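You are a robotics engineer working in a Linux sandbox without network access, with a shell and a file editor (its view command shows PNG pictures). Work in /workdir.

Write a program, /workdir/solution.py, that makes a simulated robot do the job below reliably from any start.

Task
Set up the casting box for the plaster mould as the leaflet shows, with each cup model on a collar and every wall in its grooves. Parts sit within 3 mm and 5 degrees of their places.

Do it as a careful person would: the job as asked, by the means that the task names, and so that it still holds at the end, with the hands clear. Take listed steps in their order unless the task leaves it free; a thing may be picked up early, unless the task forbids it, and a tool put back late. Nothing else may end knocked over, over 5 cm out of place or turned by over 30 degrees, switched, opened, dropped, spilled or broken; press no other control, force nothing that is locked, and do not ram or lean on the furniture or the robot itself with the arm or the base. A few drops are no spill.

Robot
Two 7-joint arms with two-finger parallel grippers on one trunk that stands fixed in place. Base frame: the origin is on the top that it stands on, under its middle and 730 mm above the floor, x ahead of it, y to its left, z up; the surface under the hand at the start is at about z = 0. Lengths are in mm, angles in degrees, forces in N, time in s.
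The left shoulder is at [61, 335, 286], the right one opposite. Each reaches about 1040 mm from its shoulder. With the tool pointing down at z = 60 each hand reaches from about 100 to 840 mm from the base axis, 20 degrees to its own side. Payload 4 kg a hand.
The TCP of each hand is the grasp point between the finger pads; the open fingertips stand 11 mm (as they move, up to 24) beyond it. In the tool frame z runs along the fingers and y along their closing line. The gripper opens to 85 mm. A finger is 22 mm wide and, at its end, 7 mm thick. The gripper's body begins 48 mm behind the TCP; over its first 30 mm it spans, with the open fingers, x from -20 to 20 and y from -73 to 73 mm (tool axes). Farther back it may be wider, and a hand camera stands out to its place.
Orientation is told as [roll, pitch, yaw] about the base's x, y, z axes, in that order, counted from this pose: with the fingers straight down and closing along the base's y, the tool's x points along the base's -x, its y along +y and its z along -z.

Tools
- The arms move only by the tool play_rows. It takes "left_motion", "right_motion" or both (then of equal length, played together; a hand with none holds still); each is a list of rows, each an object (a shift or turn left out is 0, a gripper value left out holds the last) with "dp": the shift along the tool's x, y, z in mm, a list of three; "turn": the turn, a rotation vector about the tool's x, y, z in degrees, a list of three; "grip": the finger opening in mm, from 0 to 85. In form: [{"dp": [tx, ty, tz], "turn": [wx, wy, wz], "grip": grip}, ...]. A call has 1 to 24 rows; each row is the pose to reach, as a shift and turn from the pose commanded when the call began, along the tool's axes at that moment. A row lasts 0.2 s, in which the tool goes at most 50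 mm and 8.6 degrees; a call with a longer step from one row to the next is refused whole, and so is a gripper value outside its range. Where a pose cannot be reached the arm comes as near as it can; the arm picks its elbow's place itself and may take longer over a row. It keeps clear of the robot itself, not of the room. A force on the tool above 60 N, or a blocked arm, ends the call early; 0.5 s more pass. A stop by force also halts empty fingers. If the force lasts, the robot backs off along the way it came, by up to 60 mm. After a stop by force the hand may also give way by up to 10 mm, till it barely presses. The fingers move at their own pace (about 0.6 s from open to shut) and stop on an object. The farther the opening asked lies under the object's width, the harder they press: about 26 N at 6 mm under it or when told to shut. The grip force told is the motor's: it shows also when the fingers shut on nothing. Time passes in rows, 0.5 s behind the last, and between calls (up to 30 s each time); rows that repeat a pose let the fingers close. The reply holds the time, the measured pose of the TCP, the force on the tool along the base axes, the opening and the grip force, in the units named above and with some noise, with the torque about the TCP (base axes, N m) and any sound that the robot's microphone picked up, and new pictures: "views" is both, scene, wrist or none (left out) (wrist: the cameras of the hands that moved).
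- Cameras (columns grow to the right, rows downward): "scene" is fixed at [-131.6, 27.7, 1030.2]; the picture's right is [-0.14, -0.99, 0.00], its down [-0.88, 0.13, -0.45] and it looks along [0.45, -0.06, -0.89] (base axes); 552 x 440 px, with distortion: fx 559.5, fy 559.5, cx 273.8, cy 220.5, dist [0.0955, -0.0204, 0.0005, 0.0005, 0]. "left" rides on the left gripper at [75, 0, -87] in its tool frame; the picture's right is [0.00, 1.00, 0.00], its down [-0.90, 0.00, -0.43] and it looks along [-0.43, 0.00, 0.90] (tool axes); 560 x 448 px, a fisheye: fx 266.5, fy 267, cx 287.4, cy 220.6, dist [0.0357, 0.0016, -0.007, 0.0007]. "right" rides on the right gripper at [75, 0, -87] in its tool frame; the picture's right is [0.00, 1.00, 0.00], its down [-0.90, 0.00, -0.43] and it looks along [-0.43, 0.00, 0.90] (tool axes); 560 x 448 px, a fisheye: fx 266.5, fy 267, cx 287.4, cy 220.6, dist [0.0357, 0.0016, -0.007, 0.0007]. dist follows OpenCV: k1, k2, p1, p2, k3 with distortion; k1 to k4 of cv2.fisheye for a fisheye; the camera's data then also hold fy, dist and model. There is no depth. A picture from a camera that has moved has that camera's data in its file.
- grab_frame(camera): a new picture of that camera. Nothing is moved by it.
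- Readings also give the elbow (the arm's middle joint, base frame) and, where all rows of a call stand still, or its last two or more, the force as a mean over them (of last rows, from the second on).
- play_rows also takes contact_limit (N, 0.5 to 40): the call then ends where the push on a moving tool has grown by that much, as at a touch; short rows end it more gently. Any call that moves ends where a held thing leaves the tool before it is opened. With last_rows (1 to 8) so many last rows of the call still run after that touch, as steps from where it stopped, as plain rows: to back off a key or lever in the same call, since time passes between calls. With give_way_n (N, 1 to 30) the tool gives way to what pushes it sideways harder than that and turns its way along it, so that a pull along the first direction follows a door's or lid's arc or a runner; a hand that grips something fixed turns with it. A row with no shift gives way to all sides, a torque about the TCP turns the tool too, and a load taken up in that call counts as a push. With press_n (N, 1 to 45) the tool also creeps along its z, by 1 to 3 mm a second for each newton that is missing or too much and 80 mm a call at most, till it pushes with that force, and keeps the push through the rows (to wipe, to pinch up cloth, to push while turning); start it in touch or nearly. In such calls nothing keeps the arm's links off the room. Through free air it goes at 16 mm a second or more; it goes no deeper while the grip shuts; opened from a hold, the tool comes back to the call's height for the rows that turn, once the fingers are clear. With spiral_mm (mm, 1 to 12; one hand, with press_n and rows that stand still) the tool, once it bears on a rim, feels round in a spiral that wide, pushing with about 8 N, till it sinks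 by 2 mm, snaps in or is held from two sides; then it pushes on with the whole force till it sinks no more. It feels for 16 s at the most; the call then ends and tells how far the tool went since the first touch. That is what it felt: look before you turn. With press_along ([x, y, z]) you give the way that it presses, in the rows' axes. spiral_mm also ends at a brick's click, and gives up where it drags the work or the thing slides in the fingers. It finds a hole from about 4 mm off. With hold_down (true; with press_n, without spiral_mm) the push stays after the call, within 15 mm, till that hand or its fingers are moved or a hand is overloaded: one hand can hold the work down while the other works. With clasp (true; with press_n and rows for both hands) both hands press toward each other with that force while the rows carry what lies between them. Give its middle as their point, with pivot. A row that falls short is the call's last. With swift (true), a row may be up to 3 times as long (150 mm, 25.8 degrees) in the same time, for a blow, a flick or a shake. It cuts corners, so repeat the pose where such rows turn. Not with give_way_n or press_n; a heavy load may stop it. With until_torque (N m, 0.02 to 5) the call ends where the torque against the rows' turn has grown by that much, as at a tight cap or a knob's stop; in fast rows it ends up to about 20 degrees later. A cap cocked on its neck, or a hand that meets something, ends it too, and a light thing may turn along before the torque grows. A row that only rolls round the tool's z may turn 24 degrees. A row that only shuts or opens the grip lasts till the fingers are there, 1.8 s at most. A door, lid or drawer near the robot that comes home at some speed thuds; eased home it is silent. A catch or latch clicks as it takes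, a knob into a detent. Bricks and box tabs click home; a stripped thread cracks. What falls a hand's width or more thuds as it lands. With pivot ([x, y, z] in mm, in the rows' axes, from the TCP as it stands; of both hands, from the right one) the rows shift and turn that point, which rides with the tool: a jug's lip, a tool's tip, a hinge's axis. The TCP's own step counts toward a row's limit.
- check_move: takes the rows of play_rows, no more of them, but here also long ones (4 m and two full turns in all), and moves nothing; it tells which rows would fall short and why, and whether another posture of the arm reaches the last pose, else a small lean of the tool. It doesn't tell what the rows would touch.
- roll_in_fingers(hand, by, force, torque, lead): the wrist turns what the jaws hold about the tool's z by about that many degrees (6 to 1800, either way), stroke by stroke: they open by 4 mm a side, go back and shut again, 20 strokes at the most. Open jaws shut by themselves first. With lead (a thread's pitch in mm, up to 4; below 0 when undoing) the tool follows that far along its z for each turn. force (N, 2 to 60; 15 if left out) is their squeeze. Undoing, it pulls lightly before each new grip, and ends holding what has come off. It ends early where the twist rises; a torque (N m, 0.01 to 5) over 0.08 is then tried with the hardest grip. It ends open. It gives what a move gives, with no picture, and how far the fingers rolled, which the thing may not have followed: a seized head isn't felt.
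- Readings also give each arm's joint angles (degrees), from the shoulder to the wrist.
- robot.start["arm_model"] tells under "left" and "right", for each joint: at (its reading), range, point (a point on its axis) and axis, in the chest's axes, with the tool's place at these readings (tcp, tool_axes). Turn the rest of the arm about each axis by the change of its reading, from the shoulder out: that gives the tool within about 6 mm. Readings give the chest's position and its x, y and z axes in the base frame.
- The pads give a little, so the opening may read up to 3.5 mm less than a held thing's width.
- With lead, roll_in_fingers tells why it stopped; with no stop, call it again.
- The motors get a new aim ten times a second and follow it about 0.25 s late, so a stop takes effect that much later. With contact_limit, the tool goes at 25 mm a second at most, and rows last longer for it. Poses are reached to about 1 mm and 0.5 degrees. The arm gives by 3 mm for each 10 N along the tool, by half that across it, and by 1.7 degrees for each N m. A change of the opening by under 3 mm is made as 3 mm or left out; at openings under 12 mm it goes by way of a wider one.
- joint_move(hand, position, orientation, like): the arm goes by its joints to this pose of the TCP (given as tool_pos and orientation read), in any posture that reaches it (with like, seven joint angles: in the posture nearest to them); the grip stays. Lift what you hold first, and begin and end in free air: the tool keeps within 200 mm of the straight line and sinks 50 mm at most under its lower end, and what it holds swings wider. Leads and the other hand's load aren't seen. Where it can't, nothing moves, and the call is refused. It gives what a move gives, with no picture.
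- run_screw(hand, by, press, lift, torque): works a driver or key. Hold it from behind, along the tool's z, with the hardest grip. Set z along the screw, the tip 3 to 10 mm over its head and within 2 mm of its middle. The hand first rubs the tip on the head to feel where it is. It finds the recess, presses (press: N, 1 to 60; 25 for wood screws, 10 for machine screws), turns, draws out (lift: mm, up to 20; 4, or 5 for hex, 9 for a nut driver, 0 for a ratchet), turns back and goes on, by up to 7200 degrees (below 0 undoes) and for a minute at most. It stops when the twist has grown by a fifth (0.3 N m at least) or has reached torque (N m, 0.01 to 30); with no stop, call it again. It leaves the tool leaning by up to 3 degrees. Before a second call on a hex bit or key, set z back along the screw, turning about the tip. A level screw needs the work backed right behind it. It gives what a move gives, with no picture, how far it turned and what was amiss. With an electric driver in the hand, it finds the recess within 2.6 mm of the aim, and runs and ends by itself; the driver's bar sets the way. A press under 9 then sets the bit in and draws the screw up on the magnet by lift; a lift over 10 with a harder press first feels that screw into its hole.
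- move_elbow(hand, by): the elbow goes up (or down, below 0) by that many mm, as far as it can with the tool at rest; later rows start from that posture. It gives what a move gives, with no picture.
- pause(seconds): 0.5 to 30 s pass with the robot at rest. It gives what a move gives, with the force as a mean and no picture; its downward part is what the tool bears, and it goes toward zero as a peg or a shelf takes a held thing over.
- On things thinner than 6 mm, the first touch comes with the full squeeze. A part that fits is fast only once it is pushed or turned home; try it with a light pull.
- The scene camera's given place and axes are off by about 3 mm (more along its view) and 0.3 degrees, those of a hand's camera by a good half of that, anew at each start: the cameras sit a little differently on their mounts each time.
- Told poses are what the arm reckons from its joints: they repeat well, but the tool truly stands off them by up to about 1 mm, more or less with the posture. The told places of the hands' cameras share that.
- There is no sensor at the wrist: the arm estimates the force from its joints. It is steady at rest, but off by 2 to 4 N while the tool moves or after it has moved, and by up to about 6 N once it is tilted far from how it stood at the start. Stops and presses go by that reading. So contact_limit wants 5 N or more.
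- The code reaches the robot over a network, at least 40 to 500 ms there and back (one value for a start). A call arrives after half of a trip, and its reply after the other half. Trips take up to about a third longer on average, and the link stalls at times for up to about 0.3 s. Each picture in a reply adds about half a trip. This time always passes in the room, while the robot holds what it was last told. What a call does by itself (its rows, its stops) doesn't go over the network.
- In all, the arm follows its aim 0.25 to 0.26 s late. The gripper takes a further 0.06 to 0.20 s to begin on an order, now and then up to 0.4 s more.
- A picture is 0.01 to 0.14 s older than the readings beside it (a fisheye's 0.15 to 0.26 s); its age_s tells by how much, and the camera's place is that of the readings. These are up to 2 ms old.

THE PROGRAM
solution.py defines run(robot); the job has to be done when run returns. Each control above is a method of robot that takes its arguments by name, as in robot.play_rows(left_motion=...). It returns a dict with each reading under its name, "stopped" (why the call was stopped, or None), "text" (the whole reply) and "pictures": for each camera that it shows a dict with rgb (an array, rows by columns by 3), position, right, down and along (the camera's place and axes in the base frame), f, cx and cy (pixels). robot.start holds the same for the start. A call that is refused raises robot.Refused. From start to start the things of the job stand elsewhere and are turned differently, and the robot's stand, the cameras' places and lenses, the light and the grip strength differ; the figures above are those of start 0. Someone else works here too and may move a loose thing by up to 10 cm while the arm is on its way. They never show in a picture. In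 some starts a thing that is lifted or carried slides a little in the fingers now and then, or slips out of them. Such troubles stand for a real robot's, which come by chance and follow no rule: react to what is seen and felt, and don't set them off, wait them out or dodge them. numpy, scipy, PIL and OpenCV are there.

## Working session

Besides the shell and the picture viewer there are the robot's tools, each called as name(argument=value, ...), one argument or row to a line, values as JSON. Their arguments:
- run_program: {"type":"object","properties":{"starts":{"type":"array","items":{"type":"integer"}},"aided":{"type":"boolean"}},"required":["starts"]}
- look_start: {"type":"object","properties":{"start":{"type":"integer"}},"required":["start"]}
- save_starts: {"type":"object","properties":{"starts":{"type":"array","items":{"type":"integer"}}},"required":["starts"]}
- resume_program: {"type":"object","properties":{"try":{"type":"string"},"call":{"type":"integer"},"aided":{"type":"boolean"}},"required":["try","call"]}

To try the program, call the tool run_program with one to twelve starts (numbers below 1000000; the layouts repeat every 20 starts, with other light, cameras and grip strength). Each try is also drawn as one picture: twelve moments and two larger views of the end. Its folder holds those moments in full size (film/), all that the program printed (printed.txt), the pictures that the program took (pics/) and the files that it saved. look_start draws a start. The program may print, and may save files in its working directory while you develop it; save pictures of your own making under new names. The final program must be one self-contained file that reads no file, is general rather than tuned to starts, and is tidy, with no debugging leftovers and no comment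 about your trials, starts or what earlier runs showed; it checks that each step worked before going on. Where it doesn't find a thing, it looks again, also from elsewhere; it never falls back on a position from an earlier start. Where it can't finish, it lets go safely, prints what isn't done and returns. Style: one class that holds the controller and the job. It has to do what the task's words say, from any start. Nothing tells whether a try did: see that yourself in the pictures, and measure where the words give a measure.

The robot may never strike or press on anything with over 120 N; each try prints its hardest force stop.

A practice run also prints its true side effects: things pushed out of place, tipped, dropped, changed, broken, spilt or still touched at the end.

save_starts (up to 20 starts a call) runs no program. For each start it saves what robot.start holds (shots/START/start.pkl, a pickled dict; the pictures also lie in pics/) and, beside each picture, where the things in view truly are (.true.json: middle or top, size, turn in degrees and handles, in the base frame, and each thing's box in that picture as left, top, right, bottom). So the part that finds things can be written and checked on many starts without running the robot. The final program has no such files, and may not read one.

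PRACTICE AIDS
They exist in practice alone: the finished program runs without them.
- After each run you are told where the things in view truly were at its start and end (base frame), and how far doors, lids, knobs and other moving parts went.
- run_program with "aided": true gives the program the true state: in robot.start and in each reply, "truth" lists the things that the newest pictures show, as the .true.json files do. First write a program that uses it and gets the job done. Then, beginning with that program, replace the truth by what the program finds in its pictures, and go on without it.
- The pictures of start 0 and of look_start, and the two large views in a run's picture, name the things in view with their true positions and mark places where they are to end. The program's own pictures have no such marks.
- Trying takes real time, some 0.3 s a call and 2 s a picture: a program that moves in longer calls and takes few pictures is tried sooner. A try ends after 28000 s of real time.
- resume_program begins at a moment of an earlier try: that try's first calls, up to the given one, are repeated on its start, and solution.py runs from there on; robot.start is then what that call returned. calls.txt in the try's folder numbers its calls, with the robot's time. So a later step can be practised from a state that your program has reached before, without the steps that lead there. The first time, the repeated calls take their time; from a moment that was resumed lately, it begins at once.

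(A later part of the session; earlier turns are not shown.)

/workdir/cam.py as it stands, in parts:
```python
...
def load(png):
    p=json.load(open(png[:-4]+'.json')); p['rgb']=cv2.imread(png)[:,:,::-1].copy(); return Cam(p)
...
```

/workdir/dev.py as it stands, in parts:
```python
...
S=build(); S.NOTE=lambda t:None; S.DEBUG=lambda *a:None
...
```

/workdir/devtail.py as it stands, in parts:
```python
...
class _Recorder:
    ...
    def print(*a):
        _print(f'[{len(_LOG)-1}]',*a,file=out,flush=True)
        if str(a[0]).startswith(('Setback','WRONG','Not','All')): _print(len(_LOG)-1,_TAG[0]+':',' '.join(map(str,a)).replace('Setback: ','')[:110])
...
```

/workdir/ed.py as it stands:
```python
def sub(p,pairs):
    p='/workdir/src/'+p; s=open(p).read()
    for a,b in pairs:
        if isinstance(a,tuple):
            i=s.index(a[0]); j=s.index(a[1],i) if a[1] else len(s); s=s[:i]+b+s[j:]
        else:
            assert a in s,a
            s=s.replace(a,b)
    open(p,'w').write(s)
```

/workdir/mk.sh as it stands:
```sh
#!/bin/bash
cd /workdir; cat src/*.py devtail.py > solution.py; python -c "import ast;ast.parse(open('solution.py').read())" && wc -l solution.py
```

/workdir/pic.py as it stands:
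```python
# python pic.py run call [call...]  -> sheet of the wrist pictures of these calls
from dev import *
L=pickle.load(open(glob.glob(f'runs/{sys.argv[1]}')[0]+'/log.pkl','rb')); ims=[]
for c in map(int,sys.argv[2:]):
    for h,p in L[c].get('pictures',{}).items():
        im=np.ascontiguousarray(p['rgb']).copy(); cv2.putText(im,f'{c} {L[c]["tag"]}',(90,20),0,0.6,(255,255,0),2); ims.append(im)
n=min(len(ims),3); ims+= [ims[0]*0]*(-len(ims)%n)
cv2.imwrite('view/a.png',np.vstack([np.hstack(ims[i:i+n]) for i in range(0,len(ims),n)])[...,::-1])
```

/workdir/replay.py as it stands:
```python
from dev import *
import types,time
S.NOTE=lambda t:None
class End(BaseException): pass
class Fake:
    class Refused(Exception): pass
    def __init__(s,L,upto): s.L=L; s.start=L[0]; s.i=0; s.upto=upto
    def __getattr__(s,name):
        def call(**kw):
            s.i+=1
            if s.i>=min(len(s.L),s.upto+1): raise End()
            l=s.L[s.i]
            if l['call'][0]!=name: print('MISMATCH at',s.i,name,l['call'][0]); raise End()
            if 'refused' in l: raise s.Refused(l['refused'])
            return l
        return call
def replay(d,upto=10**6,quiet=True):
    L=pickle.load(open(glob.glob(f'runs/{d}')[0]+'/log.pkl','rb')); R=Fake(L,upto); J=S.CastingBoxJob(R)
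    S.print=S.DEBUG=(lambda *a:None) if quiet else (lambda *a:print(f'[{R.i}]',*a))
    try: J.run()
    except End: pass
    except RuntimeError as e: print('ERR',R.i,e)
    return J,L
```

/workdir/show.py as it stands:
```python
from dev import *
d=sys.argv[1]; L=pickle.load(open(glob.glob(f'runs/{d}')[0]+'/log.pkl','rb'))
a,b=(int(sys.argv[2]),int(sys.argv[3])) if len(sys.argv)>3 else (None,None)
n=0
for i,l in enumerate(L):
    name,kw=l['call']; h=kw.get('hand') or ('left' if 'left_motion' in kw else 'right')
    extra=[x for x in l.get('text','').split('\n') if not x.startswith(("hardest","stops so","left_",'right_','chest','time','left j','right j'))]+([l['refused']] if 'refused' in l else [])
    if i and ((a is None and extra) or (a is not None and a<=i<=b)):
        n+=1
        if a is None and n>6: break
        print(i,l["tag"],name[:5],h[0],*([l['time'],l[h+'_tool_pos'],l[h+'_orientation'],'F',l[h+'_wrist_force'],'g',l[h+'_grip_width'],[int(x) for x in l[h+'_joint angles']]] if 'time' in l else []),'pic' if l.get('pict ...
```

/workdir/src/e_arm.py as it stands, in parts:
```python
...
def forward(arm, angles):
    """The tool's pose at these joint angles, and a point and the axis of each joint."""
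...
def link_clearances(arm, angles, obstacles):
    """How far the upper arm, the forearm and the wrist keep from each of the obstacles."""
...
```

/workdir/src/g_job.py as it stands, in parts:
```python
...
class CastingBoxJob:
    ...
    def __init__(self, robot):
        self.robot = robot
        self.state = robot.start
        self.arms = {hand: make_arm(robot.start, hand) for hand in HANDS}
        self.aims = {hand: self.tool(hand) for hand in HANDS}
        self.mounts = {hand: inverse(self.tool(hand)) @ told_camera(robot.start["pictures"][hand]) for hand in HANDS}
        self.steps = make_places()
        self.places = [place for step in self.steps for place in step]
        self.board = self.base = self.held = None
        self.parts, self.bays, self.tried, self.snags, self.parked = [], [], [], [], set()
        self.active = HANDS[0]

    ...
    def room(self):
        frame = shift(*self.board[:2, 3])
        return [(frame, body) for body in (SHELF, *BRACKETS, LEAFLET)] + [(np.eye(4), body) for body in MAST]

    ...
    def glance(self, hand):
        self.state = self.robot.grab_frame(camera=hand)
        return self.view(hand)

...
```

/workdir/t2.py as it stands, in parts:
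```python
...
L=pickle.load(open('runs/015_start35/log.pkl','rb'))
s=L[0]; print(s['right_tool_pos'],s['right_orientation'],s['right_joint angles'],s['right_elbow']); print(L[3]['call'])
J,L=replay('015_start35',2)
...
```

run_program(
  starts=[35,31,24,25,28,29,32,33],
)

```text
start 35: the program ran to its end; ended at 1 s after 1 calls; force stops 0; side effects: none; picture: runs/017_start35/film.png
truly, at the start (base frame, mm): casting base middle [220.0, 72.0, 36.0], turned -109.0 degrees; model collar middle [222.0, -122.0, 19.0], turned -5.0 degrees; cup model middle [144.0, -326.0, 33.0], turned -115.0 degrees; model collar middle [210.0, -220.0, 19.0], turned -90.0 degrees; cup model middle [393.0, -322.0, 32.0], turned -100.0 degrees; corner post middle [300.0, -130.0, 68.0], turned -98.0 degrees; corner post middle [300.0, -215.0, 68.0], turned -93.0 degrees; corner post middle [385.0, -130.0, 68.0], turned 2.0 degrees; corner post middle [385.0, -215.0, 68.0], turned 7.0 degrees; long wall middle [385.0, 355.0, 66.0], turned -90.0 degrees; long wall middle [325.0, 355.0, 66.0], turned -90.0 degrees; short wall middle [265.0, 355.0, 66.0], turned -90.0 degrees; short wall middle [205.0, 355.0, 66.0], turned -90.0 degrees; tie bar middle [415.0, 175.0, 19.0], turned -92.0 degrees; tie bar middle [415.0, -5.0, 19.0], turned -88.0 degrees; wall holder middle [295.0, 355.0, 28.0], turned -90.0 degrees
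truly, at the end (base frame, mm): casting base middle [220.0, 72.0, 36.0], turned -109.0 degrees; model collar middle [222.0, -122.0, 19.0], turned -5.0 degrees; cup model middle [144.0, -326.0, 33.0], turned -115.0 degrees; model collar middle [210.0, -220.0, 19.0], turned -90.0 degrees; cup model middle [393.0, -322.0, 32.0], turned -100.0 degrees; corner post middle [300.0, -130.0, 68.0], turned -98.0 degrees; corner post middle [300.0, -215.0, 68.0], turned -93.0 degrees; corner post middle [385.0, -130.0, 68.0], turned 2.0 degrees; corner post middle [385.0, -215.0, 68.0], turned 7.0 degrees; long wall middle [385.0, 355.0, 66.0], turned -90.0 degrees; long wall middle [325.0, 355.0, 66.0], turned -90.0 degrees; short wall middle [265.0, 355.0, 66.0], turned -90.0 degrees; short wall middle [205.0, 355.0, 66.0], turned -90.0 degrees; tie bar middle [415.0, 175.0, 19.0], turned -92.0 degrees; tie bar middle [415.0, -5.0, 19.0], turned -88.0 degrees; wall holder middle [295.0, 355.0, 28.0], turned -90.0 degrees
FAILED 1 survey KeyError('left_tool_pos')
real 1 cpu 0 calls 2 pics 4

start 31: the program ran to its end; ended at 1 s after 1 calls; force stops 0; side effects: none; picture: runs/017_start31/film.png
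truly, at the start (base frame, mm): casting base middle [341.0, 12.0, 36.0], turned -90.0 degrees; model collar middle [245.0, -178.0, 19.0], turned 149.0 degrees; cup model middle [281.0, -294.0, 38.0], turned -164.0 degrees; model collar middle [183.0, -277.0, 13.0], turned 120.0 degrees; cup model middle [376.0, -356.0, 32.0], turned -19.0 degrees; corner post middle [350.0, -180.0, 68.0], turned -98.0 degrees; corner post middle [350.0, -265.0, 68.0], turned -93.0 degrees; corner post middle [435.0, -180.0, 68.0], turned 2.0 degrees; corner post middle [435.0, -265.0, 68.0], turned 7.0 degrees; long wall middle [435.0, 305.0, 66.0], turned -90.0 degrees; long wall middle [375.0, 305.0, 66.0], turned -90.0 degrees; short wall middle [315.0, 305.0, 66.0], turned -90.0 degrees; short wall middle [255.0, 305.0, 66.0], turned -90.0 degrees; tie bar middle [465.0, 125.0, 19.0], turned -92.0 degrees; tie bar middle [465.0, -55.0, 19.0], turned -88.0 degrees; wall holder middle [345.0, 305.0, 28.0], turned -90.0 degrees
truly, at the end (base frame, mm): casting base middle [341.0, 12.0, 36.0], turned -90.0 degrees; model collar middle [245.0, -178.0, 19.0], turned 149.0 degrees; cup model middle [281.0, -294.0, 38.0], turned -164.0 degrees; model collar middle [183.0, -277.0, 13.0], turned 120.0 degrees; cup model middle [376.0, -356.0, 32.0], turned -19.0 degrees; corner post middle [350.0, -180.0, 68.0], turned -98.0 degrees; corner post middle [350.0, -265.0, 68.0], turned -93.0 degrees; corner post middle [435.0, -180.0, 68.0], turned 2.0 degrees; corner post middle [435.0, -265.0, 68.0], turned 7.0 degrees; long wall middle [435.0, 305.0, 66.0], turned -90.0 degrees; long wall middle [375.0, 305.0, 66.0], turned -90.0 degrees; short wall middle [315.0, 305.0, 66.0],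 turned -90.0 degrees; short wall middle [255.0, 305.0, 66.0], turned -90.0 degrees; tie bar middle [465.0, 125.0, 19.0], turned -92.0 degrees; tie bar middle [465.0, -55.0, 19.0], turned -88.0 degrees; wall holder middle [345.0, 305.0, 28.0], turned -90.0 degrees
FAILED 1 survey KeyError('left_tool_pos')
real 1 cpu 0 calls 2 pics 4

start 24: the program ran to its end; ended at 0 s after 1 calls; force stops 0; side effects: none; picture: runs/017_start24/film.png
truly, at the start (base frame, mm): casting base middle [276.0, 19.0, 36.0], turned -34.0 degrees; model collar middle [254.0, -166.0, 19.0], turned -90.0 degrees; cup model middle [258.0, -280.0, 38.0], turned 113.0 degrees; model collar middle [167.0, -377.0, 7.0], turned 166.0 degrees; cup model middle [392.0, -325.0, 32.0], turned -37.0 degrees; corner post middle [344.0, -166.0, 68.0], turned -98.0 degrees; corner post middle [344.0, -251.0, 68.0], turned -93.0 degrees; corner post middle [429.0, -166.0, 68.0], turned 2.0 degrees; corner post middle [429.0, -251.0, 68.0], turned 7.0 degrees; long wall middle [428.0, 320.0, 66.0], turned -90.0 degrees; long wall middle [368.0, 319.0, 66.0], turned -90.0 degrees; short wall middle [308.0, 319.0, 66.0], turned -90.0 degrees; short wall middle [248.0, 319.0, 66.0], turned -90.0 degrees; tie bar middle [458.0, 140.0, 19.0], turned -92.0 degrees; tie bar middle [485.0, -142.0, 19.0], turned -97.0 degrees; wall holder middle [338.0, 319.0, 28.0], turned -90.0 degrees
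truly, at the end (base frame, mm): casting base middle [276.0, 19.0, 36.0], turned -34.0 degrees; model collar middle [254.0, -166.0, 19.0], turned -90.0 degrees; cup model middle [258.0, -280.0, 38.0], turned 113.0 degrees; model collar middle [167.0, -377.0, 7.0], turned 166.0 degrees; cup model middle [392.0, -325.0, 32.0], turned -37.0 degrees; corner post middle [344.0, -166.0, 68.0], turned -98.0 degrees; corner post middle [344.0, -251.0, 68.0], turned -93.0 degrees; corner post middle [429.0, -166.0, 68.0], turned 2.0 degrees; corner post middle [429.0, -251.0, 68.0], turned 7.0 degrees; long wall middle [428.0, 320.0, 66.0], turned -90.0 degrees; long wall middle [368.0, 319.0, 66.0], turned -90.0 degrees; short wall middle [308.0, 319.0, 66.0], turned -90.0 degrees; short wall middle [248.0, 319.0, 66.0], turned -90.0 degrees; tie bar middle [458.0, 140.0, 19.0], turned -92.0 degrees; tie bar middle [485.0, -142.0, 19.0], turned -97.0 degrees; wall holder middle [338.0, 319.0, 28.0], turned -90.0 degrees
FAILED 1 survey KeyError('left_tool_pos')
real 1 cpu 0 calls 2 pics 4

start 25: the program ran to its end; ended at 0 s after 1 calls; force stops 0; side effects: none; picture: runs/017_start25/film.png
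truly, at the start (base frame, mm): casting base middle [304.0, 57.0, 36.0], turned 103.0 degrees; model collar middle [286.0, -170.0, 19.0], turned 176.0 degrees; cup model middle [177.0, -349.0, 26.0], turned 144.0 degrees; model collar middle [276.0, -263.0, 19.0], turned -58.0 degrees; cup model middle [395.0, -367.0, 32.0], turned -56.0 degrees; corner post middle [350.0, -180.0, 68.0], turned -98.0 degrees; corner post middle [350.0, -265.0, 68.0], turned -93.0 degrees; corner post middle [435.0, -180.0, 68.0], turned 2.0 degrees; corner post middle [435.0, -265.0, 68.0], turned 7.0 degrees; long wall middle [435.0, 305.0, 66.0], turned -90.0 degrees; long wall middle [375.0, 305.0, 66.0], turned -90.0 degrees; short wall middle [315.0, 305.0, 66.0], turned -90.0 degrees; short wall middle [255.0, 305.0, 66.0], turned -90.0 degrees; tie bar middle [486.0, 110.0, 19.0], turned -79.0 degrees; tie bar middle [465.0, -55.0, 19.0], turned -88.0 degrees; wall holder middle [345.0, 305.0, 28.0], turned -90.0 degrees
truly, at the end (base frame, mm): casting base middle [304.0, 57.0, 36.0], turned 103.0 degrees; model collar middle [286.0, -170.0, 19.0], turned 176.0 degrees; cup model middle [177.0, -349.0, 26.0], turned 144.0 degrees; model collar middle [276.0, -263.0, 19.0], turned -58.0 degrees; cup model middle [395.0, -367.0, 32.0], turned -56.0 degrees; corner post middle [350.0, -180.0, 68.0], turned -98.0 degrees; corner post middle [350.0, -265.0, 68.0], turned -93.0 degrees; corner post middle [435.0, -180.0, 68.0], turned 2.0 degrees; corner post middle [435.0, -265.0, 68.0], turned 7.0 degrees; long wall middle [435.0, 305.0, 66.0], turned -90.0 degrees; long wall middle [375.0, 305.0, 66.0], turned -90.0 degrees; short wall middle [315.0, 305.0, 66.0], turned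 -90.0 degrees; short wall middle [255.0, 305.0, 66.0], turned -90.0 degrees; tie bar middle [486.0, 110.0, 19.0], turned -79.0 degrees; tie bar middle [465.0, -55.0, 19.0], turned -88.0 degrees; wall holder middle [345.0, 305.0, 28.0], turned -90.0 degrees
FAILED 1 survey KeyError('left_tool_pos')
real 1 cpu 0 calls 2 pics 4

start 28: the program ran to its end; ended at 0 s after 1 calls; force stops 0; side effects: none; picture: runs/017_start28/film.png
truly, at the start (base frame, mm): casting base middle [256.0, 27.0, 35.0], turned 21.0 degrees; model collar middle [279.0, -182.0, 19.0], turned -11.0 degrees; cup model middle [179.0, -273.0, 26.0], turned -67.0 degrees; model collar middle [263.0, -389.0, 19.0], turned 19.0 degrees; cup model middle [423.0, -360.0, 32.0], turned 70.0 degrees; corner post middle [350.0, -180.0, 68.0], turned -98.0 degrees; corner post middle [350.0, -265.0, 68.0], turned -93.0 degrees; corner post middle [435.0, -180.0, 68.0], turned 2.0 degrees; corner post middle [435.0, -265.0, 68.0], turned 7.0 degrees; long wall middle [435.0, 305.0, 66.0], turned -90.0 degrees; long wall middle [375.0, 305.0, 66.0], turned -90.0 degrees; short wall middle [315.0, 305.0, 66.0], turned -90.0 degrees; short wall middle [255.0, 305.0, 66.0], turned -90.0 degrees; tie bar middle [455.0, 113.0, 19.0], turned -82.0 degrees; tie bar middle [465.0, -55.0, 19.0], turned -88.0 degrees; wall holder middle [345.0, 305.0, 28.0], turned -90.0 degrees
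truly, at the end (base frame, mm): casting base middle [256.0, 27.0, 35.0], turned 21.0 degrees; model collar middle [279.0, -182.0, 19.0], turned -11.0 degrees; cup model middle [179.0, -273.0, 26.0], turned -67.0 degrees; model collar middle [263.0, -389.0, 19.0], turned 19.0 degrees; cup model middle [423.0, -360.0, 32.0], turned 70.0 degrees; corner post middle [350.0, -180.0, 68.0], turned -98.0 degrees; corner post middle [350.0, -265.0, 68.0], turned -93.0 degrees; corner post middle [435.0, -180.0, 68.0], turned 2.0 degrees; corner post middle [435.0, -265.0, 68.0], turned 7.0 degrees; long wall middle [435.0, 305.0, 66.0], turned -90.0 degrees; long wall middle [375.0, 305.0, 66.0], turned -90.0 degrees; short wall middle [315.0, 305.0, 66.0], turned -90.0 degrees; short wall middle [255.0, 305.0, 66.0], turned -90.0 degrees; tie bar middle [455.0, 113.0, 19.0], turned -82.0 degrees; tie bar middle [465.0, -55.0, 19.0], turned -88.0 degrees; wall holder middle [345.0, 305.0, 28.0], turned -90.0 degrees
FAILED 1 survey KeyError('left_tool_pos')
real 1 cpu 0 calls 2 pics 4

start 29: the program ran to its end; ended at 0 s after 1 calls; force stops 0; side effects: none; picture: runs/017_start29/film.png
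truly, at the start (base frame, mm): casting base middle [253.0, 37.0, 36.0], turned 116.0 degrees; model collar middle [260.0, -180.0, 19.0], turned -90.0 degrees; cup model middle [170.0, -386.0, 26.0], turned -120.0 degrees; model collar middle [216.0, -257.0, 19.0], turned 19.0 degrees; cup model middle [325.0, -377.0, 32.0], turned -166.0 degrees; corner post middle [350.0, -180.0, 68.0], turned -98.0 degrees; corner post middle [350.0, -265.0, 68.0], turned -93.0 degrees; corner post middle [435.0, -180.0, 68.0], turned 2.0 degrees; corner post middle [435.0, -265.0, 68.0], turned 7.0 degrees; long wall middle [435.0, 305.0, 66.0], turned -90.0 degrees; long wall middle [375.0, 305.0, 66.0], turned -90.0 degrees; short wall middle [315.0, 305.0, 66.0], turned -90.0 degrees; short wall middle [255.0, 305.0, 66.0], turned -90.0 degrees; tie bar middle [465.0, 125.0, 19.0], turned -92.0 degrees; tie bar middle [465.0, -55.0, 19.0], turned -88.0 degrees; wall holder middle [345.0, 305.0, 28.0], turned -90.0 degrees
truly, at the end (base frame, mm): casting base middle [253.0, 37.0, 36.0], turned 116.0 degrees; model collar middle [260.0, -180.0, 19.0], turned -90.0 degrees; cup model middle [170.0, -386.0, 26.0], turned -120.0 degrees; model collar middle [216.0, -257.0, 19.0], turned 19.0 degrees; cup model middle [325.0, -377.0, 32.0], turned -166.0 degrees; corner post middle [350.0, -180.0, 68.0], turned -98.0 degrees; corner post middle [350.0, -265.0, 68.0], turned -93.0 degrees; corner post middle [435.0, -180.0, 68.0], turned 2.0 degrees; corner post middle [435.0, -265.0, 68.0], turned 7.0 degrees; long wall middle [435.0, 305.0, 66.0], turned -90.0 degrees; long wall middle [375.0, 305.0, 66.0], turned -90.0 degrees; short wall middle [315.0, 305.0, 66.0],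 turned -90.0 degrees; short wall middle [255.0, 305.0, 66.0], turned -90.0 degrees; tie bar middle [465.0, 125.0, 19.0], turned -92.0 degrees; tie bar middle [465.0, -55.0, 19.0], turned -88.0 degrees; wall holder middle [345.0, 305.0, 28.0], turned -90.0 degrees
FAILED 1 survey KeyError('left_tool_pos')
real 1 cpu 0 calls 2 pics 4

start 32: the program ran to its end; ended at 0 s after 1 calls; force stops 0; side effects: none; picture: runs/017_start32/film.png
truly, at the start (base frame, mm): casting base middle [316.0, 12.0, 36.0], turned -89.0 degrees; model collar middle [262.0, -201.0, 19.0], turned 101.0 degrees; cup model middle [173.0, -359.0, 26.0], turned 142.0 degrees; model collar middle [270.0, -339.0, 19.0], turned 165.0 degrees; cup model middle [381.0, -340.0, 32.0], turned -63.0 degrees; corner post middle [347.0, -183.0, 68.0], turned -97.0 degrees; corner post middle [348.0, -268.0, 68.0], turned -92.0 degrees; corner post middle [432.0, -182.0, 68.0], turned 3.0 degrees; corner post middle [433.0, -267.0, 68.0], turned 8.0 degrees; long wall middle [428.0, 303.0, 66.0], turned -89.0 degrees; long wall middle [368.0, 302.0, 66.0], turned -89.0 degrees; short wall middle [308.0, 302.0, 66.0], turned -89.0 degrees; short wall middle [248.0, 301.0, 66.0], turned -89.0 degrees; tie bar middle [460.0, 123.0, 19.0], turned -91.0 degrees; tie bar middle [448.0, -39.0, 19.0], turned -81.0 degrees; mould board middle [356.0, 12.0, 6.0], turned -89.0 degrees
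truly, at the end (base frame, mm): casting base middle [316.0, 12.0, 36.0], turned -89.0 degrees; model collar middle [262.0, -201.0, 19.0], turned 101.0 degrees; cup model middle [173.0, -359.0, 26.0], turned 142.0 degrees; model collar middle [270.0, -339.0, 19.0], turned 165.0 degrees; cup model middle [381.0, -340.0, 32.0], turned -63.0 degrees; corner post middle [347.0, -183.0, 68.0], turned -97.0 degrees; corner post middle [348.0, -268.0, 68.0], turned -92.0 degrees; corner post middle [432.0, -182.0, 68.0], turned 3.0 degrees; corner post middle [433.0, -267.0, 68.0], turned 8.0 degrees; long wall middle [428.0, 303.0, 66.0], turned -89.0 degrees; long wall middle [368.0, 302.0, 66.0], turned -89.0 degrees; short wall middle [308.0, 302.0, 66.0], turned -89.0 degrees; short wall middle [248.0, 301.0, 66.0], turned -89.0 degrees; tie bar middle [460.0, 123.0, 19.0], turned -91.0 degrees; tie bar middle [448.0, -39.0, 19.0], turned -81.0 degrees; mould board middle [356.0, 12.0, 6.0], turned -89.0 degrees
FAILED 1 survey KeyError('left_tool_pos')
real 1 cpu 0 calls 2 pics 4

start 33: the program ran to its end; ended at 0 s after 1 calls; force stops 0; side effects: none; picture: runs/017_start33/film.png
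truly, at the start (base frame, mm): casting base middle [268.0, 43.0, 35.0], turned 23.0 degrees; model collar middle [277.0, -137.0, 19.0], turned -69.0 degrees; cup model middle [161.0, -237.0, 26.0], turned -176.0 degrees; model collar middle [280.0, -285.0, 19.0], turned 89.0 degrees; cup model middle [481.0, -310.0, 32.0], turned -174.0 degrees; corner post middle [350.0, -130.0, 68.0], turned -98.0 degrees; corner post middle [350.0, -215.0, 68.0], turned -93.0 degrees; corner post middle [435.0, -130.0, 68.0], turned 2.0 degrees; corner post middle [435.0, -215.0, 68.0], turned 7.0 degrees; long wall middle [435.0, 355.0, 66.0], turned -90.0 degrees; long wall middle [375.0, 355.0, 66.0], turned -90.0 degrees; short wall middle [315.0, 355.0, 66.0], turned -90.0 degrees; short wall middle [255.0, 355.0, 66.0], turned -90.0 degrees; tie bar middle [482.0, 194.0, 19.0], turned -101.0 degrees; tie bar middle [465.0, -5.0, 19.0], turned -88.0 degrees; wall holder middle [345.0, 355.0, 28.0], turned -90.0 degrees
truly, at the end (base frame, mm): casting base middle [268.0, 43.0, 35.0], turned 23.0 degrees; model collar middle [277.0, -137.0, 19.0], turned -69.0 degrees; cup model middle [161.0, -237.0, 26.0], turned -176.0 degrees; model collar middle [280.0, -285.0, 19.0], turned 89.0 degrees; cup model middle [481.0, -310.0, 32.0], turned -174.0 degrees; corner post middle [350.0, -130.0, 68.0], turned -98.0 degrees; corner post middle [350.0, -215.0, 68.0], turned -93.0 degrees; corner post middle [435.0, -130.0, 68.0], turned 2.0 degrees; corner post middle [435.0, -215.0, 68.0], turned 7.0 degrees; long wall middle [435.0, 355.0, 66.0], turned -90.0 degrees; long wall middle [375.0, 355.0, 66.0], turned -90.0 degrees; short wall middle [315.0, 355.0, 66.0], turned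 -90.0 degrees; short wall middle [255.0, 355.0, 66.0], turned -90.0 degrees; tie bar middle [482.0, 194.0, 19.0], turned -101.0 degrees; tie bar middle [465.0, -5.0, 19.0], turned -88.0 degrees; wall holder middle [345.0, 355.0, 28.0], turned -90.0 degrees
FAILED 1 survey KeyError('left_tool_pos')
real 1 cpu 0 calls 2 pics 4
```

```bash
cd /workdir; python - <<'E'
from ed import sub
sub('g_job.py',[("        self.state = self.robot.grab_frame(camera=hand)\n","        self.state = {**self.state, \"pictures\": self.robot.grab_frame(camera=hand)[\"pictures\"]}\n")])
import pickle
L=pickle.load(open('runs/017_start35/log.pkl','rb')); print(L[1].keys(), L[1]['pictures'].keys(), L[1]['pictures']['left'].keys())
E
./mk.sh; rm -rf runs/017_*
```

```text
dict_keys(['stopped', 'text', 'taken', 'pictures', 'tag', 'call']) dict_keys(['left']) dict_keys(['position', 'right', 'down', 'along', 'f', 'cx', 'cy', 'fy', 'dist', 'model', 'age_s', 'rgb'])
1528 solution.py
```

run_program(
  starts=[35,31],
)

```text
start 35: the program ran to its end; ended at 429 s after 148 calls; force stops 0; side effects: none; picture: runs/018_start35/film.png
truly, at the start (base frame, mm): casting base middle [220.0, 72.0, 36.0], turned -109.0 degrees; model collar middle [222.0, -122.0, 19.0], turned -5.0 degrees; cup model middle [144.0, -326.0, 33.0], turned -115.0 degrees; model collar middle [210.0, -220.0, 19.0], turned -90.0 degrees; cup model middle [393.0, -322.0, 32.0], turned -100.0 degrees; corner post middle [300.0, -130.0, 68.0], turned -98.0 degrees; corner post middle [300.0, -215.0, 68.0], turned -93.0 degrees; corner post middle [385.0, -130.0, 68.0], turned 2.0 degrees; corner post middle [385.0, -215.0, 68.0], turned 7.0 degrees; long wall middle [385.0, 355.0, 66.0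], turned -90.0 degrees; long wall middle [325.0, 355.0, 66.0], turned -90.0 degrees; short wall middle [265.0, 355.0, 66.0], turned -90.0 degrees; short wall middle [205.0, 355.0, 66.0], turned -90.0 degrees; tie bar middle [415.0, 175.0, 19.0], turned -92.0 degrees; tie bar middle [415.0, -5.0, 19.0], turned -88.0 degrees; wall holder middle [295.0, 355.0, 28.0], turned -90.0 degrees
truly, at the end (base frame, mm): casting base middle [220.0, 72.0, 36.0], turned -109.0 degrees; model collar middle [234.0, 110.0, 39.0], turned -40.0 degrees; cup model middle [138.0, -317.0, 32.0], turned -83.0 degrees; model collar middle [207.0, 34.0, 39.0], turned -136.0 degrees; cup model middle [207.0, 33.0, 66.0], turned -74.0 degrees; corner post middle [300.0, -130.0, 68.0], turned -98.0 degrees; corner post middle [300.0, -215.0, 68.0], turned -93.0 degrees; corner post middle [385.0, -130.0, 68.0], turned 2.0 degrees; corner post middle [385.0, -215.0, 68.0], turned 7.0 degrees; long wall middle [385.0, 355.0, 66.0], turned -90.0 degrees; long wall middle [325.0, 355.0, 66.0], turned -90.0 degrees; short wall middle [265.0, 355.0, 66.0], turned -90.0 degrees; short wall middle [205.0, 355.0, 66.0], turned -90.0 degrees; tie bar middle [415.0, 175.0, 19.0], turned -92.0 degrees; tie bar middle [415.0, -5.0, 19.0], turned -88.0 degrees; blue t-shirt middle [278.0, -526.0, 32.0], its own corners (two of the hem, then the upper outer ends) [[199.0, -530.0, 1.0], [271.0, -522.0, 1.0], [327.0, -624.0, 1.0], [223.0, -449.0, 1.0]], the middle of its top edge [362.0, -548.0, 5.0], 20% lying open
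92 carry red cup: the red cup has slipped out of the fingers.
106 approach red cup: the fingers met something at the red cup.
120 approach red cup: the fingers met something at the red cup.
136 grip red cup: the right hand fell short: its way is barred.
137 put back: the right hand fell short: its way is barred.
138 put back: the right hand fell short: its way is barred.
139 put back: the right hand fell short: its way is barred.
140 put back: the right hand fell short: its way is barred.
141 put back: the right hand fell short: its way is barred.
142 put back: the right hand fell short: its way is barred.
148 put back: Not done: red cup, post, post, post, post, long wall, long wall, short wall, short wall, tie bar, tie bar.
real 219 cpu 55 calls 149 pics 49

start 31: the program ran to its end; ended at 1025 s after 324 calls; force stops 0; side effects: none; picture: runs/018_start31/film.png
truly, at the start (base frame, mm): casting base middle [341.0, 12.0, 36.0], turned -90.0 degrees; model collar middle [245.0, -178.0, 19.0], turned 149.0 degrees; cup model middle [281.0, -294.0, 38.0], turned -164.0 degrees; model collar middle [183.0, -277.0, 13.0], turned 120.0 degrees; cup model middle [376.0, -356.0, 32.0], turned -19.0 degrees; corner post middle [350.0, -180.0, 68.0], turned -98.0 degrees; corner post middle [350.0, -265.0, 68.0], turned -93.0 degrees; corner post middle [435.0, -180.0, 68.0], turned 2.0 degrees; corner post middle [435.0, -265.0, 68.0], turned 7.0 degrees; long wall middle [435.0, 305.0, 66.0], turned -90.0 degrees; long wall middle [375.0, 305.0, 66.0], turned -90.0 degrees; short wall middle [315.0, 305.0, 66.0], turned -90.0 degrees; short wall middle [255.0, 305.0, 66.0], turned -90.0 degrees; tie bar middle [465.0, 125.0, 19.0],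 turned -92.0 degrees; tie bar middle [465.0, -55.0, 19.0], turned -88.0 degrees; wall holder middle [345.0, 305.0, 28.0], turned -90.0 degrees
truly, at the end (base frame, mm): casting base middle [341.0, 12.0, 36.0], turned -90.0 degrees; model collar middle [341.0, 54.0, 39.0], turned -121.0 degrees; cup model middle [341.0, 53.0, 72.0], turned -142.0 degrees; model collar middle [341.0, -28.0, 39.0], turned -149.0 degrees; cup model middle [341.0, -28.0, 66.0], turned 101.0 degrees; corner post middle [281.0, 110.0, 77.0], turned -90.0 degrees; corner post middle [401.0, 110.0, 77.0], turned -179.0 degrees; corner post middle [401.0, -85.0, 77.0], turned 90.0 degrees; corner post middle [281.0, -86.0, 77.0], turned 0.0 degrees; long wall middle [401.0, 12.0, 74.0], turned 90.0 degrees; long wall middle [282.0, 12.0, 74.0], turned -90.0 degrees; short wall middle [340.0, -85.0, 74.0], turned -180.0 degrees; tie bar middle [341.0, 113.0, 124.0], turned 0.0 degrees; tie bar middle [477.0, 19.0, 19.0], turned -89.0 degrees; blue t-shirt middle [328.0, -576.0, 32.0], its own corners (two of the hem, then the upper outer ends) [[249.0, -580.0, 1.0], [321.0, -572.0, 1.0], [378.0, -674.0, 1.0], [274.0, -499.0, 1.0]], the middle of its top edge [412.0, -598.0, 5.0], 20% lying open; wall holder middle [345.0, 305.0, 28.0], turned -90.0 degrees
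105 check: WRONG post empty
105 check: WRONG post empty
105 check: WRONG post empty
105 check: WRONG post empty
154 release post: no post is to be had.
277 approach tie bar: the tie bar is not where it was.
291 grip tie bar: the tie bar has slipped out of the fingers.
298 search: no tie bar is to be had.
302 search: no tie bar is to be had.
306 search: no tie bar is to be had.
310 search: no tie bar is to be had.
314 search: no tie bar is to be had.
318 search: no tie bar is to be had.
322 search: no tie bar is to be had.
324 search: Not done: tie bar.
real 506 cpu 77 calls 325 pics 113
```

```bash
cd /workdir; tail -n +42 runs/018_start35/log.txt | cut -c1-150 | head -50; python show.py 018_start35 86 93 | cut -c1-200;  python show.py 018_start35 103 106 | cut -c1-200; python show.py 018_start35 131 148 | cut -c1-200; python pic.py 018_start35 87 89 104 106 132 134
```

```text
[66] seat collar [ 0.27  0.16  0.14 -0.24  0.14 -0.  ] 0.96 164
[66] seat collar [-0.33 -0.01  0.1  -0.08 -0.18 -0.  ] 0.98 162
[66] grey cup right [ 392.77 -321.7    11.5 ] lean 0 cost 23 217.1
[69] part [ 0.21 -0.76  0.4   0.   -0.02  0.  ] 0.74 111
[69] part [ 0.1   0.07 -0.01  0.   -0.01  0.  ] 0.74 214
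[71] part [-0.42 -0.08  0.34 -0.03  0.02  0.  ] 0.76 111
[71] part [ 0.21 -0.03 -0.06  0.03 -0.02  0.  ] 0.71 325
[72] grip [-0.17  0.18  0.3  -0.02  0.05 -0.  ] 47.6
[76] held [ 0.2   0.03 -0.31 -0.01 -0.2  -0.  ] 0.77 0.77 80
[76] base [ 0.93  0.93  0.2   0.17 -0.21 -0.03] 0.87 435
[79] lower [-0.4  -0.39 18.07  0.22  0.27 -0.11] [ 0.26 -0.09  0.37  0.02 -0.19 -0.01] True [0.8, -0.4, 4.4]
[82] base [-0.78 -0.01 -0.2   0.01  0.13  0.  ] 0.85 580
[82] seat grey cup [ 0.04  0.31  0.47  0.02  0.19 -0.  ] 0.75 80
[82] red cup right [ 152.92 -325.77    7.14] lean -55 cost 106 255.5
[87] part [-2.24  0.58  1.5   0.86 -0.5   0.02] 0.9 136
[87] part [-0.18 -0.07 -0.06  0.07  0.08  0.01] 0.85 270
[89] part [ 0.37  0.44  0.19 -0.21  0.22  0.01] 0.85 116
[89] part [-0.37 -0.4  -0.17 -0.09  0.12  0.02] 0.84 386
[90] grip [-0.56  0.43 -0.65 -0.33  0.35  0.04] 47.9
[92] Setback: the red cup has slipped out of the fingers.
[100] base [-1.04  3.15 -0.02 -0.18 -0.    1.05] 0.95 14
[100] found red cup [ 144.74 -316.63    5.32] 19
[100] red cup right [ 144.74 -316.63    5.32] lean -55 cost 74 300.8
[104] part [-1.49  0.19  1.41 -0.78 -1.1  -0.01] 0.83 135
[104] part [ 0.01  0.   -0.04  0.12  0.08 -0.01] 0.82 268
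[106] Setback: the fingers met something at the red cup.
[114] base [-0.35  2.75 -0.08 -0.08  0.03  1.53] 0.96 14
[114] red cup right [ 144.85 -316.66    4.95] lean -55 cost 90 343.9
[118] part [-2.14  0.35  1.8  -0.81 -1.3  -0.  ] 0.82 135
[118] part [ 0.53 -0.03 -0.04  0.01 -0.13 -0.01] 0.81 268
[120] Setback: the fingers met something at the red cup.
[128] base [-0.75  3.36 -0.06 -0.15  0.01  1.26] 0.94 16
[128] red cup right [ 144.66 -316.93    5.18] lean -55 cost 98 386.4
[132] part [-1.59 -0.51  0.6  -0.66 -0.6  -0.  ] 0.85 135
[132] part [ 0.12  0.15 -0.02  0.55  0.18 -0.  ] 0.85 269
[134] part [ 1.22 -0.61  1.49 -0.37 -1.59  0.  ] 0.78 115
[134] part [-0.94  0.54 -1.47  0.36  1.16 -0.  ] 0.76 384
[135] grip [-0.08 -0.23 -0.34 -0.2  -0.72  0.22] 47.6
[136] Setback: the right hand fell short: its way is barred.
[137] Setback: the right hand fell short: its way is barred.
[138] Setback: the right hand fell short: its way is barred.
[139] Setback: the right hand fell short: its way is barred.
[140] Setback: the right hand fell short: its way is barred.
[141] Setback: the right hand fell short: its way is barred.
[142] Setback: the right hand fell short: its way is barred.
[148] Not done: red cup, post, post, post, post, long wall, long wall, short wall, short wall, tie bar, tie bar.
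86 approach red cup play_ r 266.5 [167.5, -283.8, 183.0] [20.3, -35.7, -149.8] F [-2.3, -0.1, -1.1] g 84.7 [47, 18, 0, 129, 10, 71, -18] pic 
87 approach red cup play_ r 268.6 [166.8, -283.7, 80.2] [20.3, -35.8, -149.8] F [-2.4, -0.5, -0.5] g 63.9 [47, 36, 0, 134, 12, 49, -22] pic 
88 approach red cup play_ r 270.1 [168.5, -286.1, 77.4] [20.9, -36.5, -150.6] F [-2.8, -1.3, 0.1] g 63.9 [47, 37, 0, 133, 12, 49, -22]  
89 approach red cup play_ r 273.3 [150.5, -317.9, 36.9] [20.9, -36.5, -150.5] F [-1.5, -1.0, -2.0] g 63.9 [47, 45, 2, 140, 16, 35, -25] pic 
90 grip red cup play_ r 274.9 [150.7, -317.7, 36.9] [20.9, -36.4, -150.5] F [-1.6, -0.7, -2.1] g 47.9 [47, 45, 2, 140, 16, 35, -25]  
91 grip red cup play_ r 276.5 [151.4, -318.4, 61.5] [20.9, -36.4, -150.5] F [-2.6, -0.4, -4.5] g 47.9 [47, 39, 1, 140, 15, 40, -24]  
92 carry red cup play_ r 278.3 [151.4, -318.4, 150.8] [20.8, -36.3, -150.5] F [-2.8, 0.4, -1.0] g 36.0 [45, 21, 0, 137, 12, 61, -19]  stopped in row 4 (right hand): the held thing left the tool; the c
93 recover play_ r 279.8 [159.8, -301.0, 173.7] [20.9, -36.3, -150.4] F [-2.9, -1.0, -1.3] g 36.0 [46, 19, 0, 132, 11, 68, -18]  
103 approach red cup play_ r 313.2 [181.5, -316.9, 172.7] [0.1, -36.0, 179.7] F [1.5, 0.0, -0.2] g 85.3 [31, 20, 36, 129, -7, 70, 12] pic 
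104 approach red cup play_ r 315.4 [181.1, -316.4, 82.3] [0.1, -36.1, 179.7] F [-0.4, 1.0, -0.5] g 64.3 [25, 36, 31, 134, -17, 52, 22] pic 
105 approach red cup play_ r 316.9 [181.5, -317.1, 79.6] [-0.9, -37.0, -179.2] F [-0.5, 0.5, -0.2] g 64.3 [24, 37, 31, 133, -17, 53, 23]  
106 approach red cup play_ r 319.2 [168.9, -313.0, 57.9] [-1.5, -35.3, -178.0] F [0.7, 1.0, -1.1] g 64.3 [23, 39, 28, 137, -21, 45, 26] pic the right upper arm leant on something, up to 68 N stopped i
131 approach red cup play_ r 399.0 [174.2, -346.9, 178.8] [-11.3, -37.8, 158.0] F [1.2, 0.7, -1.9] g 85.3 [-43, 19, -17, 129, -4, 70, 1] pic 
132 approach red cup play_ r 401.1 [173.8, -346.3, 79.2] [-11.4, -37.8, 158.0] F [0.7, 1.7, -0.1] g 64.3 [-39, 36, -14, 134, -1, 48, 0] pic 
133 approach red cup play_ r 402.6 [173.2, -344.0, 76.6] [-11.3, -37.8, 158.0] F [1.4, 1.9, -0.3] g 64.3 [-39, 37, -14, 134, -1, 47, 0]  
134 approach red cup play_ r 406.0 [145.8, -322.0, 34.3] [-11.4, -37.8, 158.0] F [0.6, 1.5, 1.1] g 64.3 [-36, 45, -13, 140, -1, 32, 0] pic 
135 grip red cup play_ r 407.5 [145.9, -322.1, 34.4] [-11.1, -38.2, 157.9] F [0.4, 0.9, 1.4] g 47.6 [-36, 45, -13, 140, -1, 32, -1]  
136 grip red cup play_ r 408.7 [146.6, -322.1, 40.9] [-11.1, -38.2, 157.8] F [0.6, 1.0, -0.7] g 47.6 [-36, 44, -13, 140, -1, 34, -1]  right hand out of reach, approached as far as the arm can: row 2 (
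137 put back play_ r 409.8 [146.6, -322.1, 40.8] [-11.1, -38.2, 157.8] F [0.6, 1.1, -0.7] g 47.6 [-36, 44, -13, 140, -1, 34, -1]  right hand out of reach, approached as far as the arm can: row 1 (row 
138 put back play_ r 410.8 [146.6, -322.1, 40.8] [-11.1, -38.2, 157.8] F [0.5, 1.0, -0.6] g 47.6 [-36, 44, -13, 140, -1, 34, -1]  right hand out of reach, approached as far as the arm can: row 1 (row 
139 put back play_ r 411.9 [146.6, -322.1, 40.8] [-11.1, -38.2, 157.8] F [0.4, 1.0, -0.6] g 47.6 [-36, 44, -13, 140, -1, 34, -1]  right hand out of reach, approached as far as the arm can: row 1 (row 
140 put back play_ r 413.0 [146.6, -322.1, 40.8] [-11.1, -38.2, 157.8] F [0.6, 1.1, -0.7] g 47.6 [-36, 44, -13, 140, -1, 34, -1]  right hand out of reach, approached as far as the arm can: row 1 (row 
141 put back play_ r 414.1 [146.6, -322.1, 40.8] [-11.1, -38.2, 157.8] F [0.4, 1.0, -0.6] g 47.6 [-36, 44, -13, 140, -1, 34, -1]  right hand out of reach, approached as far as the arm can: row 1 (row 
142 put back play_ r 415.1 [146.6, -322.1, 40.8] [-11.1, -38.2, 157.8] F [0.5, 1.0, -0.7] g 47.6 [-36, 44, -13, 140, -1, 34, -1]  right hand out of reach, approached as far as the arm can: row 1 (row 
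143 put back play_ r 416.4 [146.1, -322.0, 36.4] [-11.1, -38.2, 157.9] F [1.4, 1.7, -0.8] g 47.6 [-36, 45, -13, 140, -1, 33, -1]  
144 put back play_ r 417.6 [146.1, -321.9, 36.3] [-11.1, -38.2, 157.8] F [1.1, 1.5, -0.1] g 58.1 [-36, 45, -13, 140, -1, 33, -1]  
145 put back play_ r 419.5 [175.6, -346.6, 83.0] [-11.0, -38.1, 157.8] F [0.4, 3.2, 0.2] g 58.1 [-40, 36, -15, 133, 0, 49, -1]  
146 put back play_ r 421.1 [175.1, -346.2, 180.1] [-11.3, -37.9, 158.0] F [0.0, 0.8, -1.0] g 58.1 [-42, 19, -17, 128, -4, 70, 1]  
147 put back joint r 423.9 [209.2, -416.0, 191.6] [-17.9, -24.1, -175.0] F [-0.7, 1.1, -0.2] g 58.1 [-32, 15, -1, 121, 0, 72, 32]  
148 put back joint r 429.3 [289.6, -520.1, 190.4] [0.1, 0.3, -100.1] F [0.0, 1.4, -0.3] g 58.1 [-43, 8, -3, 122, 0, 49, 119]  
```

View /workdir/view/a.png

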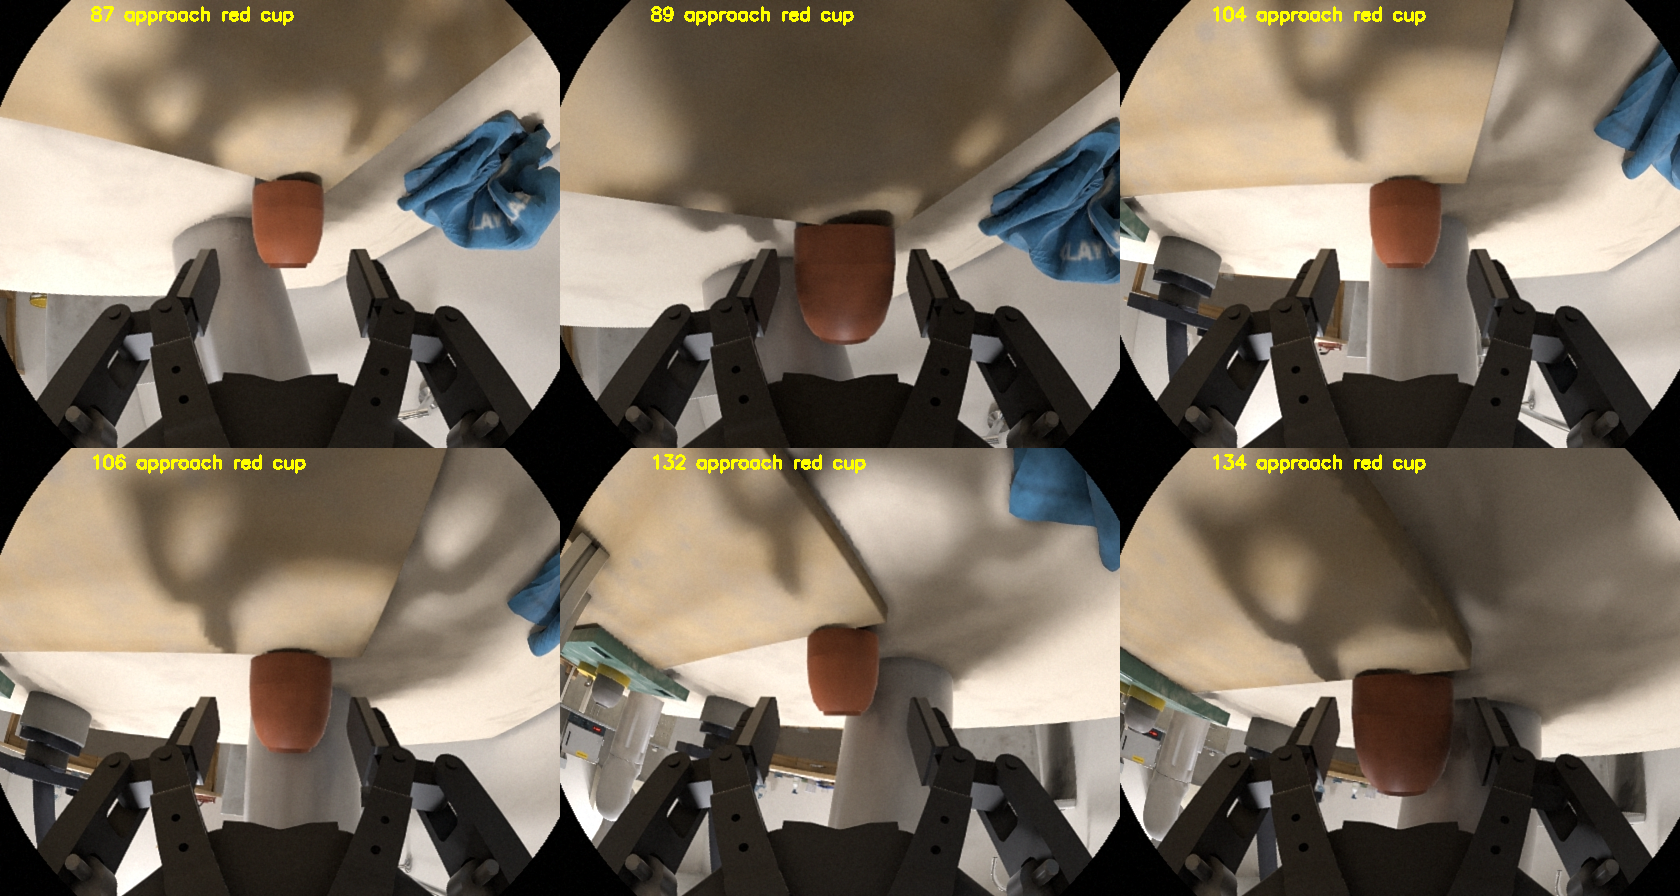

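```bash
cd /workdir; python - <<'E'
from replay import *
L=pickle.load(open('runs/018_start35/log.pkl','rb'))
for k in (106,120,136): print(k,[x for x in L[k]['text'].split('\n') if not x.startswith(("left_",'right_','chest','time','left j','right j'))], L[k]['right_elbow'])
J,L=replay('018_start35',60)
arm=J.arms['right']; print(J.board[:3,3])
for k in (89,104,105,106,118,119,120,134,136):
    a=np.array(L[k]['right_joint angles']); T,P,A=S.forward(arm,a); print(k,a.round(),P[3].round(),S.link_clearances(arm,a,J.room())[:3].round())
E
grep -E "^\[(2[5-9]|27[0-9]|28[0-9]|29[0-9]|30[0-2])\]" runs/018_start31/log.txt | grep -v seat | cut -c1-130 | tail -42; python pic.py 018_start31 277 291 295 297 300 302
```

```text
106 ['the right upper arm leant on something, up to 68 N', 'hardest press of base, trunk or arm so far: 68 N', 'stops so far: 1', 'stopped in row 8 (right hand): the arm was blocked (upper arm on something outside); the commanded pose is now the measured one'] [308.1, -229.0, 609.8]
120 ['the right upper arm leant on something, up to 69 N', 'hardest press of base, trunk or arm so far: 68 N', 'stops so far: 2', 'stopped in row 8 (right hand): the arm was blocked (upper arm on something outside); the commanded pose is now the measured one'] [308.8, -229.2, 610.1]
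136 ["right hand out of reach, approached as far as the arm can: row 2 (row 2: the arm would meet the robot's body; short by 5.0 mm and 0.0 degrees)", 'hardest press of base, trunk or arm so far: 68 N', 'stops so far: 2'] [291.0, -510.1, 588.1]
[310.03  65.07  -0.61]
89 [ 48.  45.   3. 140.  16.  35. -25.] [ 265. -113.  583.] [30. 30. 30.]
104 [ 26.  36.  32. 134. -18.  53.  22.] [ 288. -227.  624.] [25. 30. 30.]
105 [ 25.  37.  31. 134. -18.  53.  24.] [ 296. -229.  619.] [19. 30. 30.]
106 [ 24.  39.  28. 137. -21.  46.  26.] [ 308. -229.  610.] [ 7. 30. 30.]
118 [ 26.  36.  31. 134. -17.  52.  22.] [ 288. -228.  625.] [25. 30. 30.]
119 [ 24.  37.  31. 133. -18.  53.  23.] [ 298. -230.  618.] [17. 30. 30.]
120 [ 23.  39.  28. 137. -20.  47.  25.] [ 309. -230.  610.] [ 6. 30. 30.]
134 [-37.  46. -13. 141.  -1.  32.  -1.] [ 296. -514.  581.] [27. 19. 30.]
136 [-37.  44. -14. 141.  -1.  34.  -1.] [ 291. -510.  588.] [29. 24. 30.]
[26] stains -0.32156131404141586 -0.3751122547934453
[26] board [359.67  14.57  -0.29] 89.90806012684789 base [340.55  11.03   9.59] -90.07107351217067
[26] base [ 0.01  0.   -0.06  0.01  0.    0.  ] 0.65 1668
[26] found long wall [376.02 304.75  24.11] 1
[26] found long wall [436.28 304.85  24.1 ] 1
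[26] found short wall [254.99 304.97  23.91] 0
[26] found short wall [315.45 304.9   23.8 ] 0
[26] found collar [ 183.36 -274.12    5.7 ] 13
[26] found collar [ 244.2  -179.71   11.26] 0
[26] found red cup [ 280.   -291.37   11.58] 0
[26] found tie bar [464.94 125.06  11.41] 0
[26] found tie bar [463.46 -52.82  11.89] 0
[26] found post [ 433.56 -262.79   12.17] 0
[26] found post [ 348.87 -262.6    11.1 ] 0
[26] found post [ 433.81 -181.16   11.6 ] 0
[26] found grey cup [ 374.96 -353.05   11.84] 0
[26] collar right [ 244.2  -179.71   11.26] lean -15 cost 32 85.1
[29] part [ 0.88  2.45  0.51  0.01 -0.05  0.  ] 0.83 136
[29] part [ 0.3   0.23  0.12 -0.   -0.01  0.  ] 0.8 272
[270] base [-0.15  0.14 -0.    0.06  0.02 -0.05] 0.76 1316
[270] tie bar right [463.54 -56.54  11.48] lean -35 cost 116 772.9
[275] part [ 2.46 -0.76 -0.5  -0.    0.1  -0.3 ] 0.79 192
[275] part [-0.96 -0.2  -0.21 -0.01  0.03  0.02] 0.82 384
[277] part [ 4.22  4.71  0.1   0.   -0.05  1.24] 0.0 190
[277] Setback: the tie bar is not where it was.
[284] base [-0.31 -1.62 -2.11 -0.22  0.21  0.09] 0.58 1704
[284] gone tie bar [464.43 -55.    10.77] 0.0 439
[284] found tie bar [476.19  17.82  11.52] 0
[284] tie bar right [476.19  17.82  11.52] lean -25 cost 59 826.7
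[287] part [ 1.24 -0.21 -0.57 -0.    0.07 -0.02] 0.83 191
[287] part [-0.39 -0.11 -0.2  -0.01  0.06 -0.04] 0.84 382
[289] part [ 1.65  0.46  0.46 -0.    0.01  0.01] 0.77 191
[289] part [-1.79 -0.28  0.01 -0.01  0.03  0.02] 0.73 573
[290] grip [ 0.08  0.03  0.48 -0.15 -0.05 -0.06] 16.1
[291] Setback: the tie bar has slipped out of the fingers.
[298] base [ 1.77 -0.32  1.69 -0.08 -0.28 -0.  ] 0.62 2391
[298] found tie bar [474.7   20.88  11.58] 0
[298] Setback: no tie bar is to be had.
[302] base [-0.08  0.2  -0.05  0.1  -0.02  0.04] 0.61 2390
[302] Setback: no tie bar is to be had.
```

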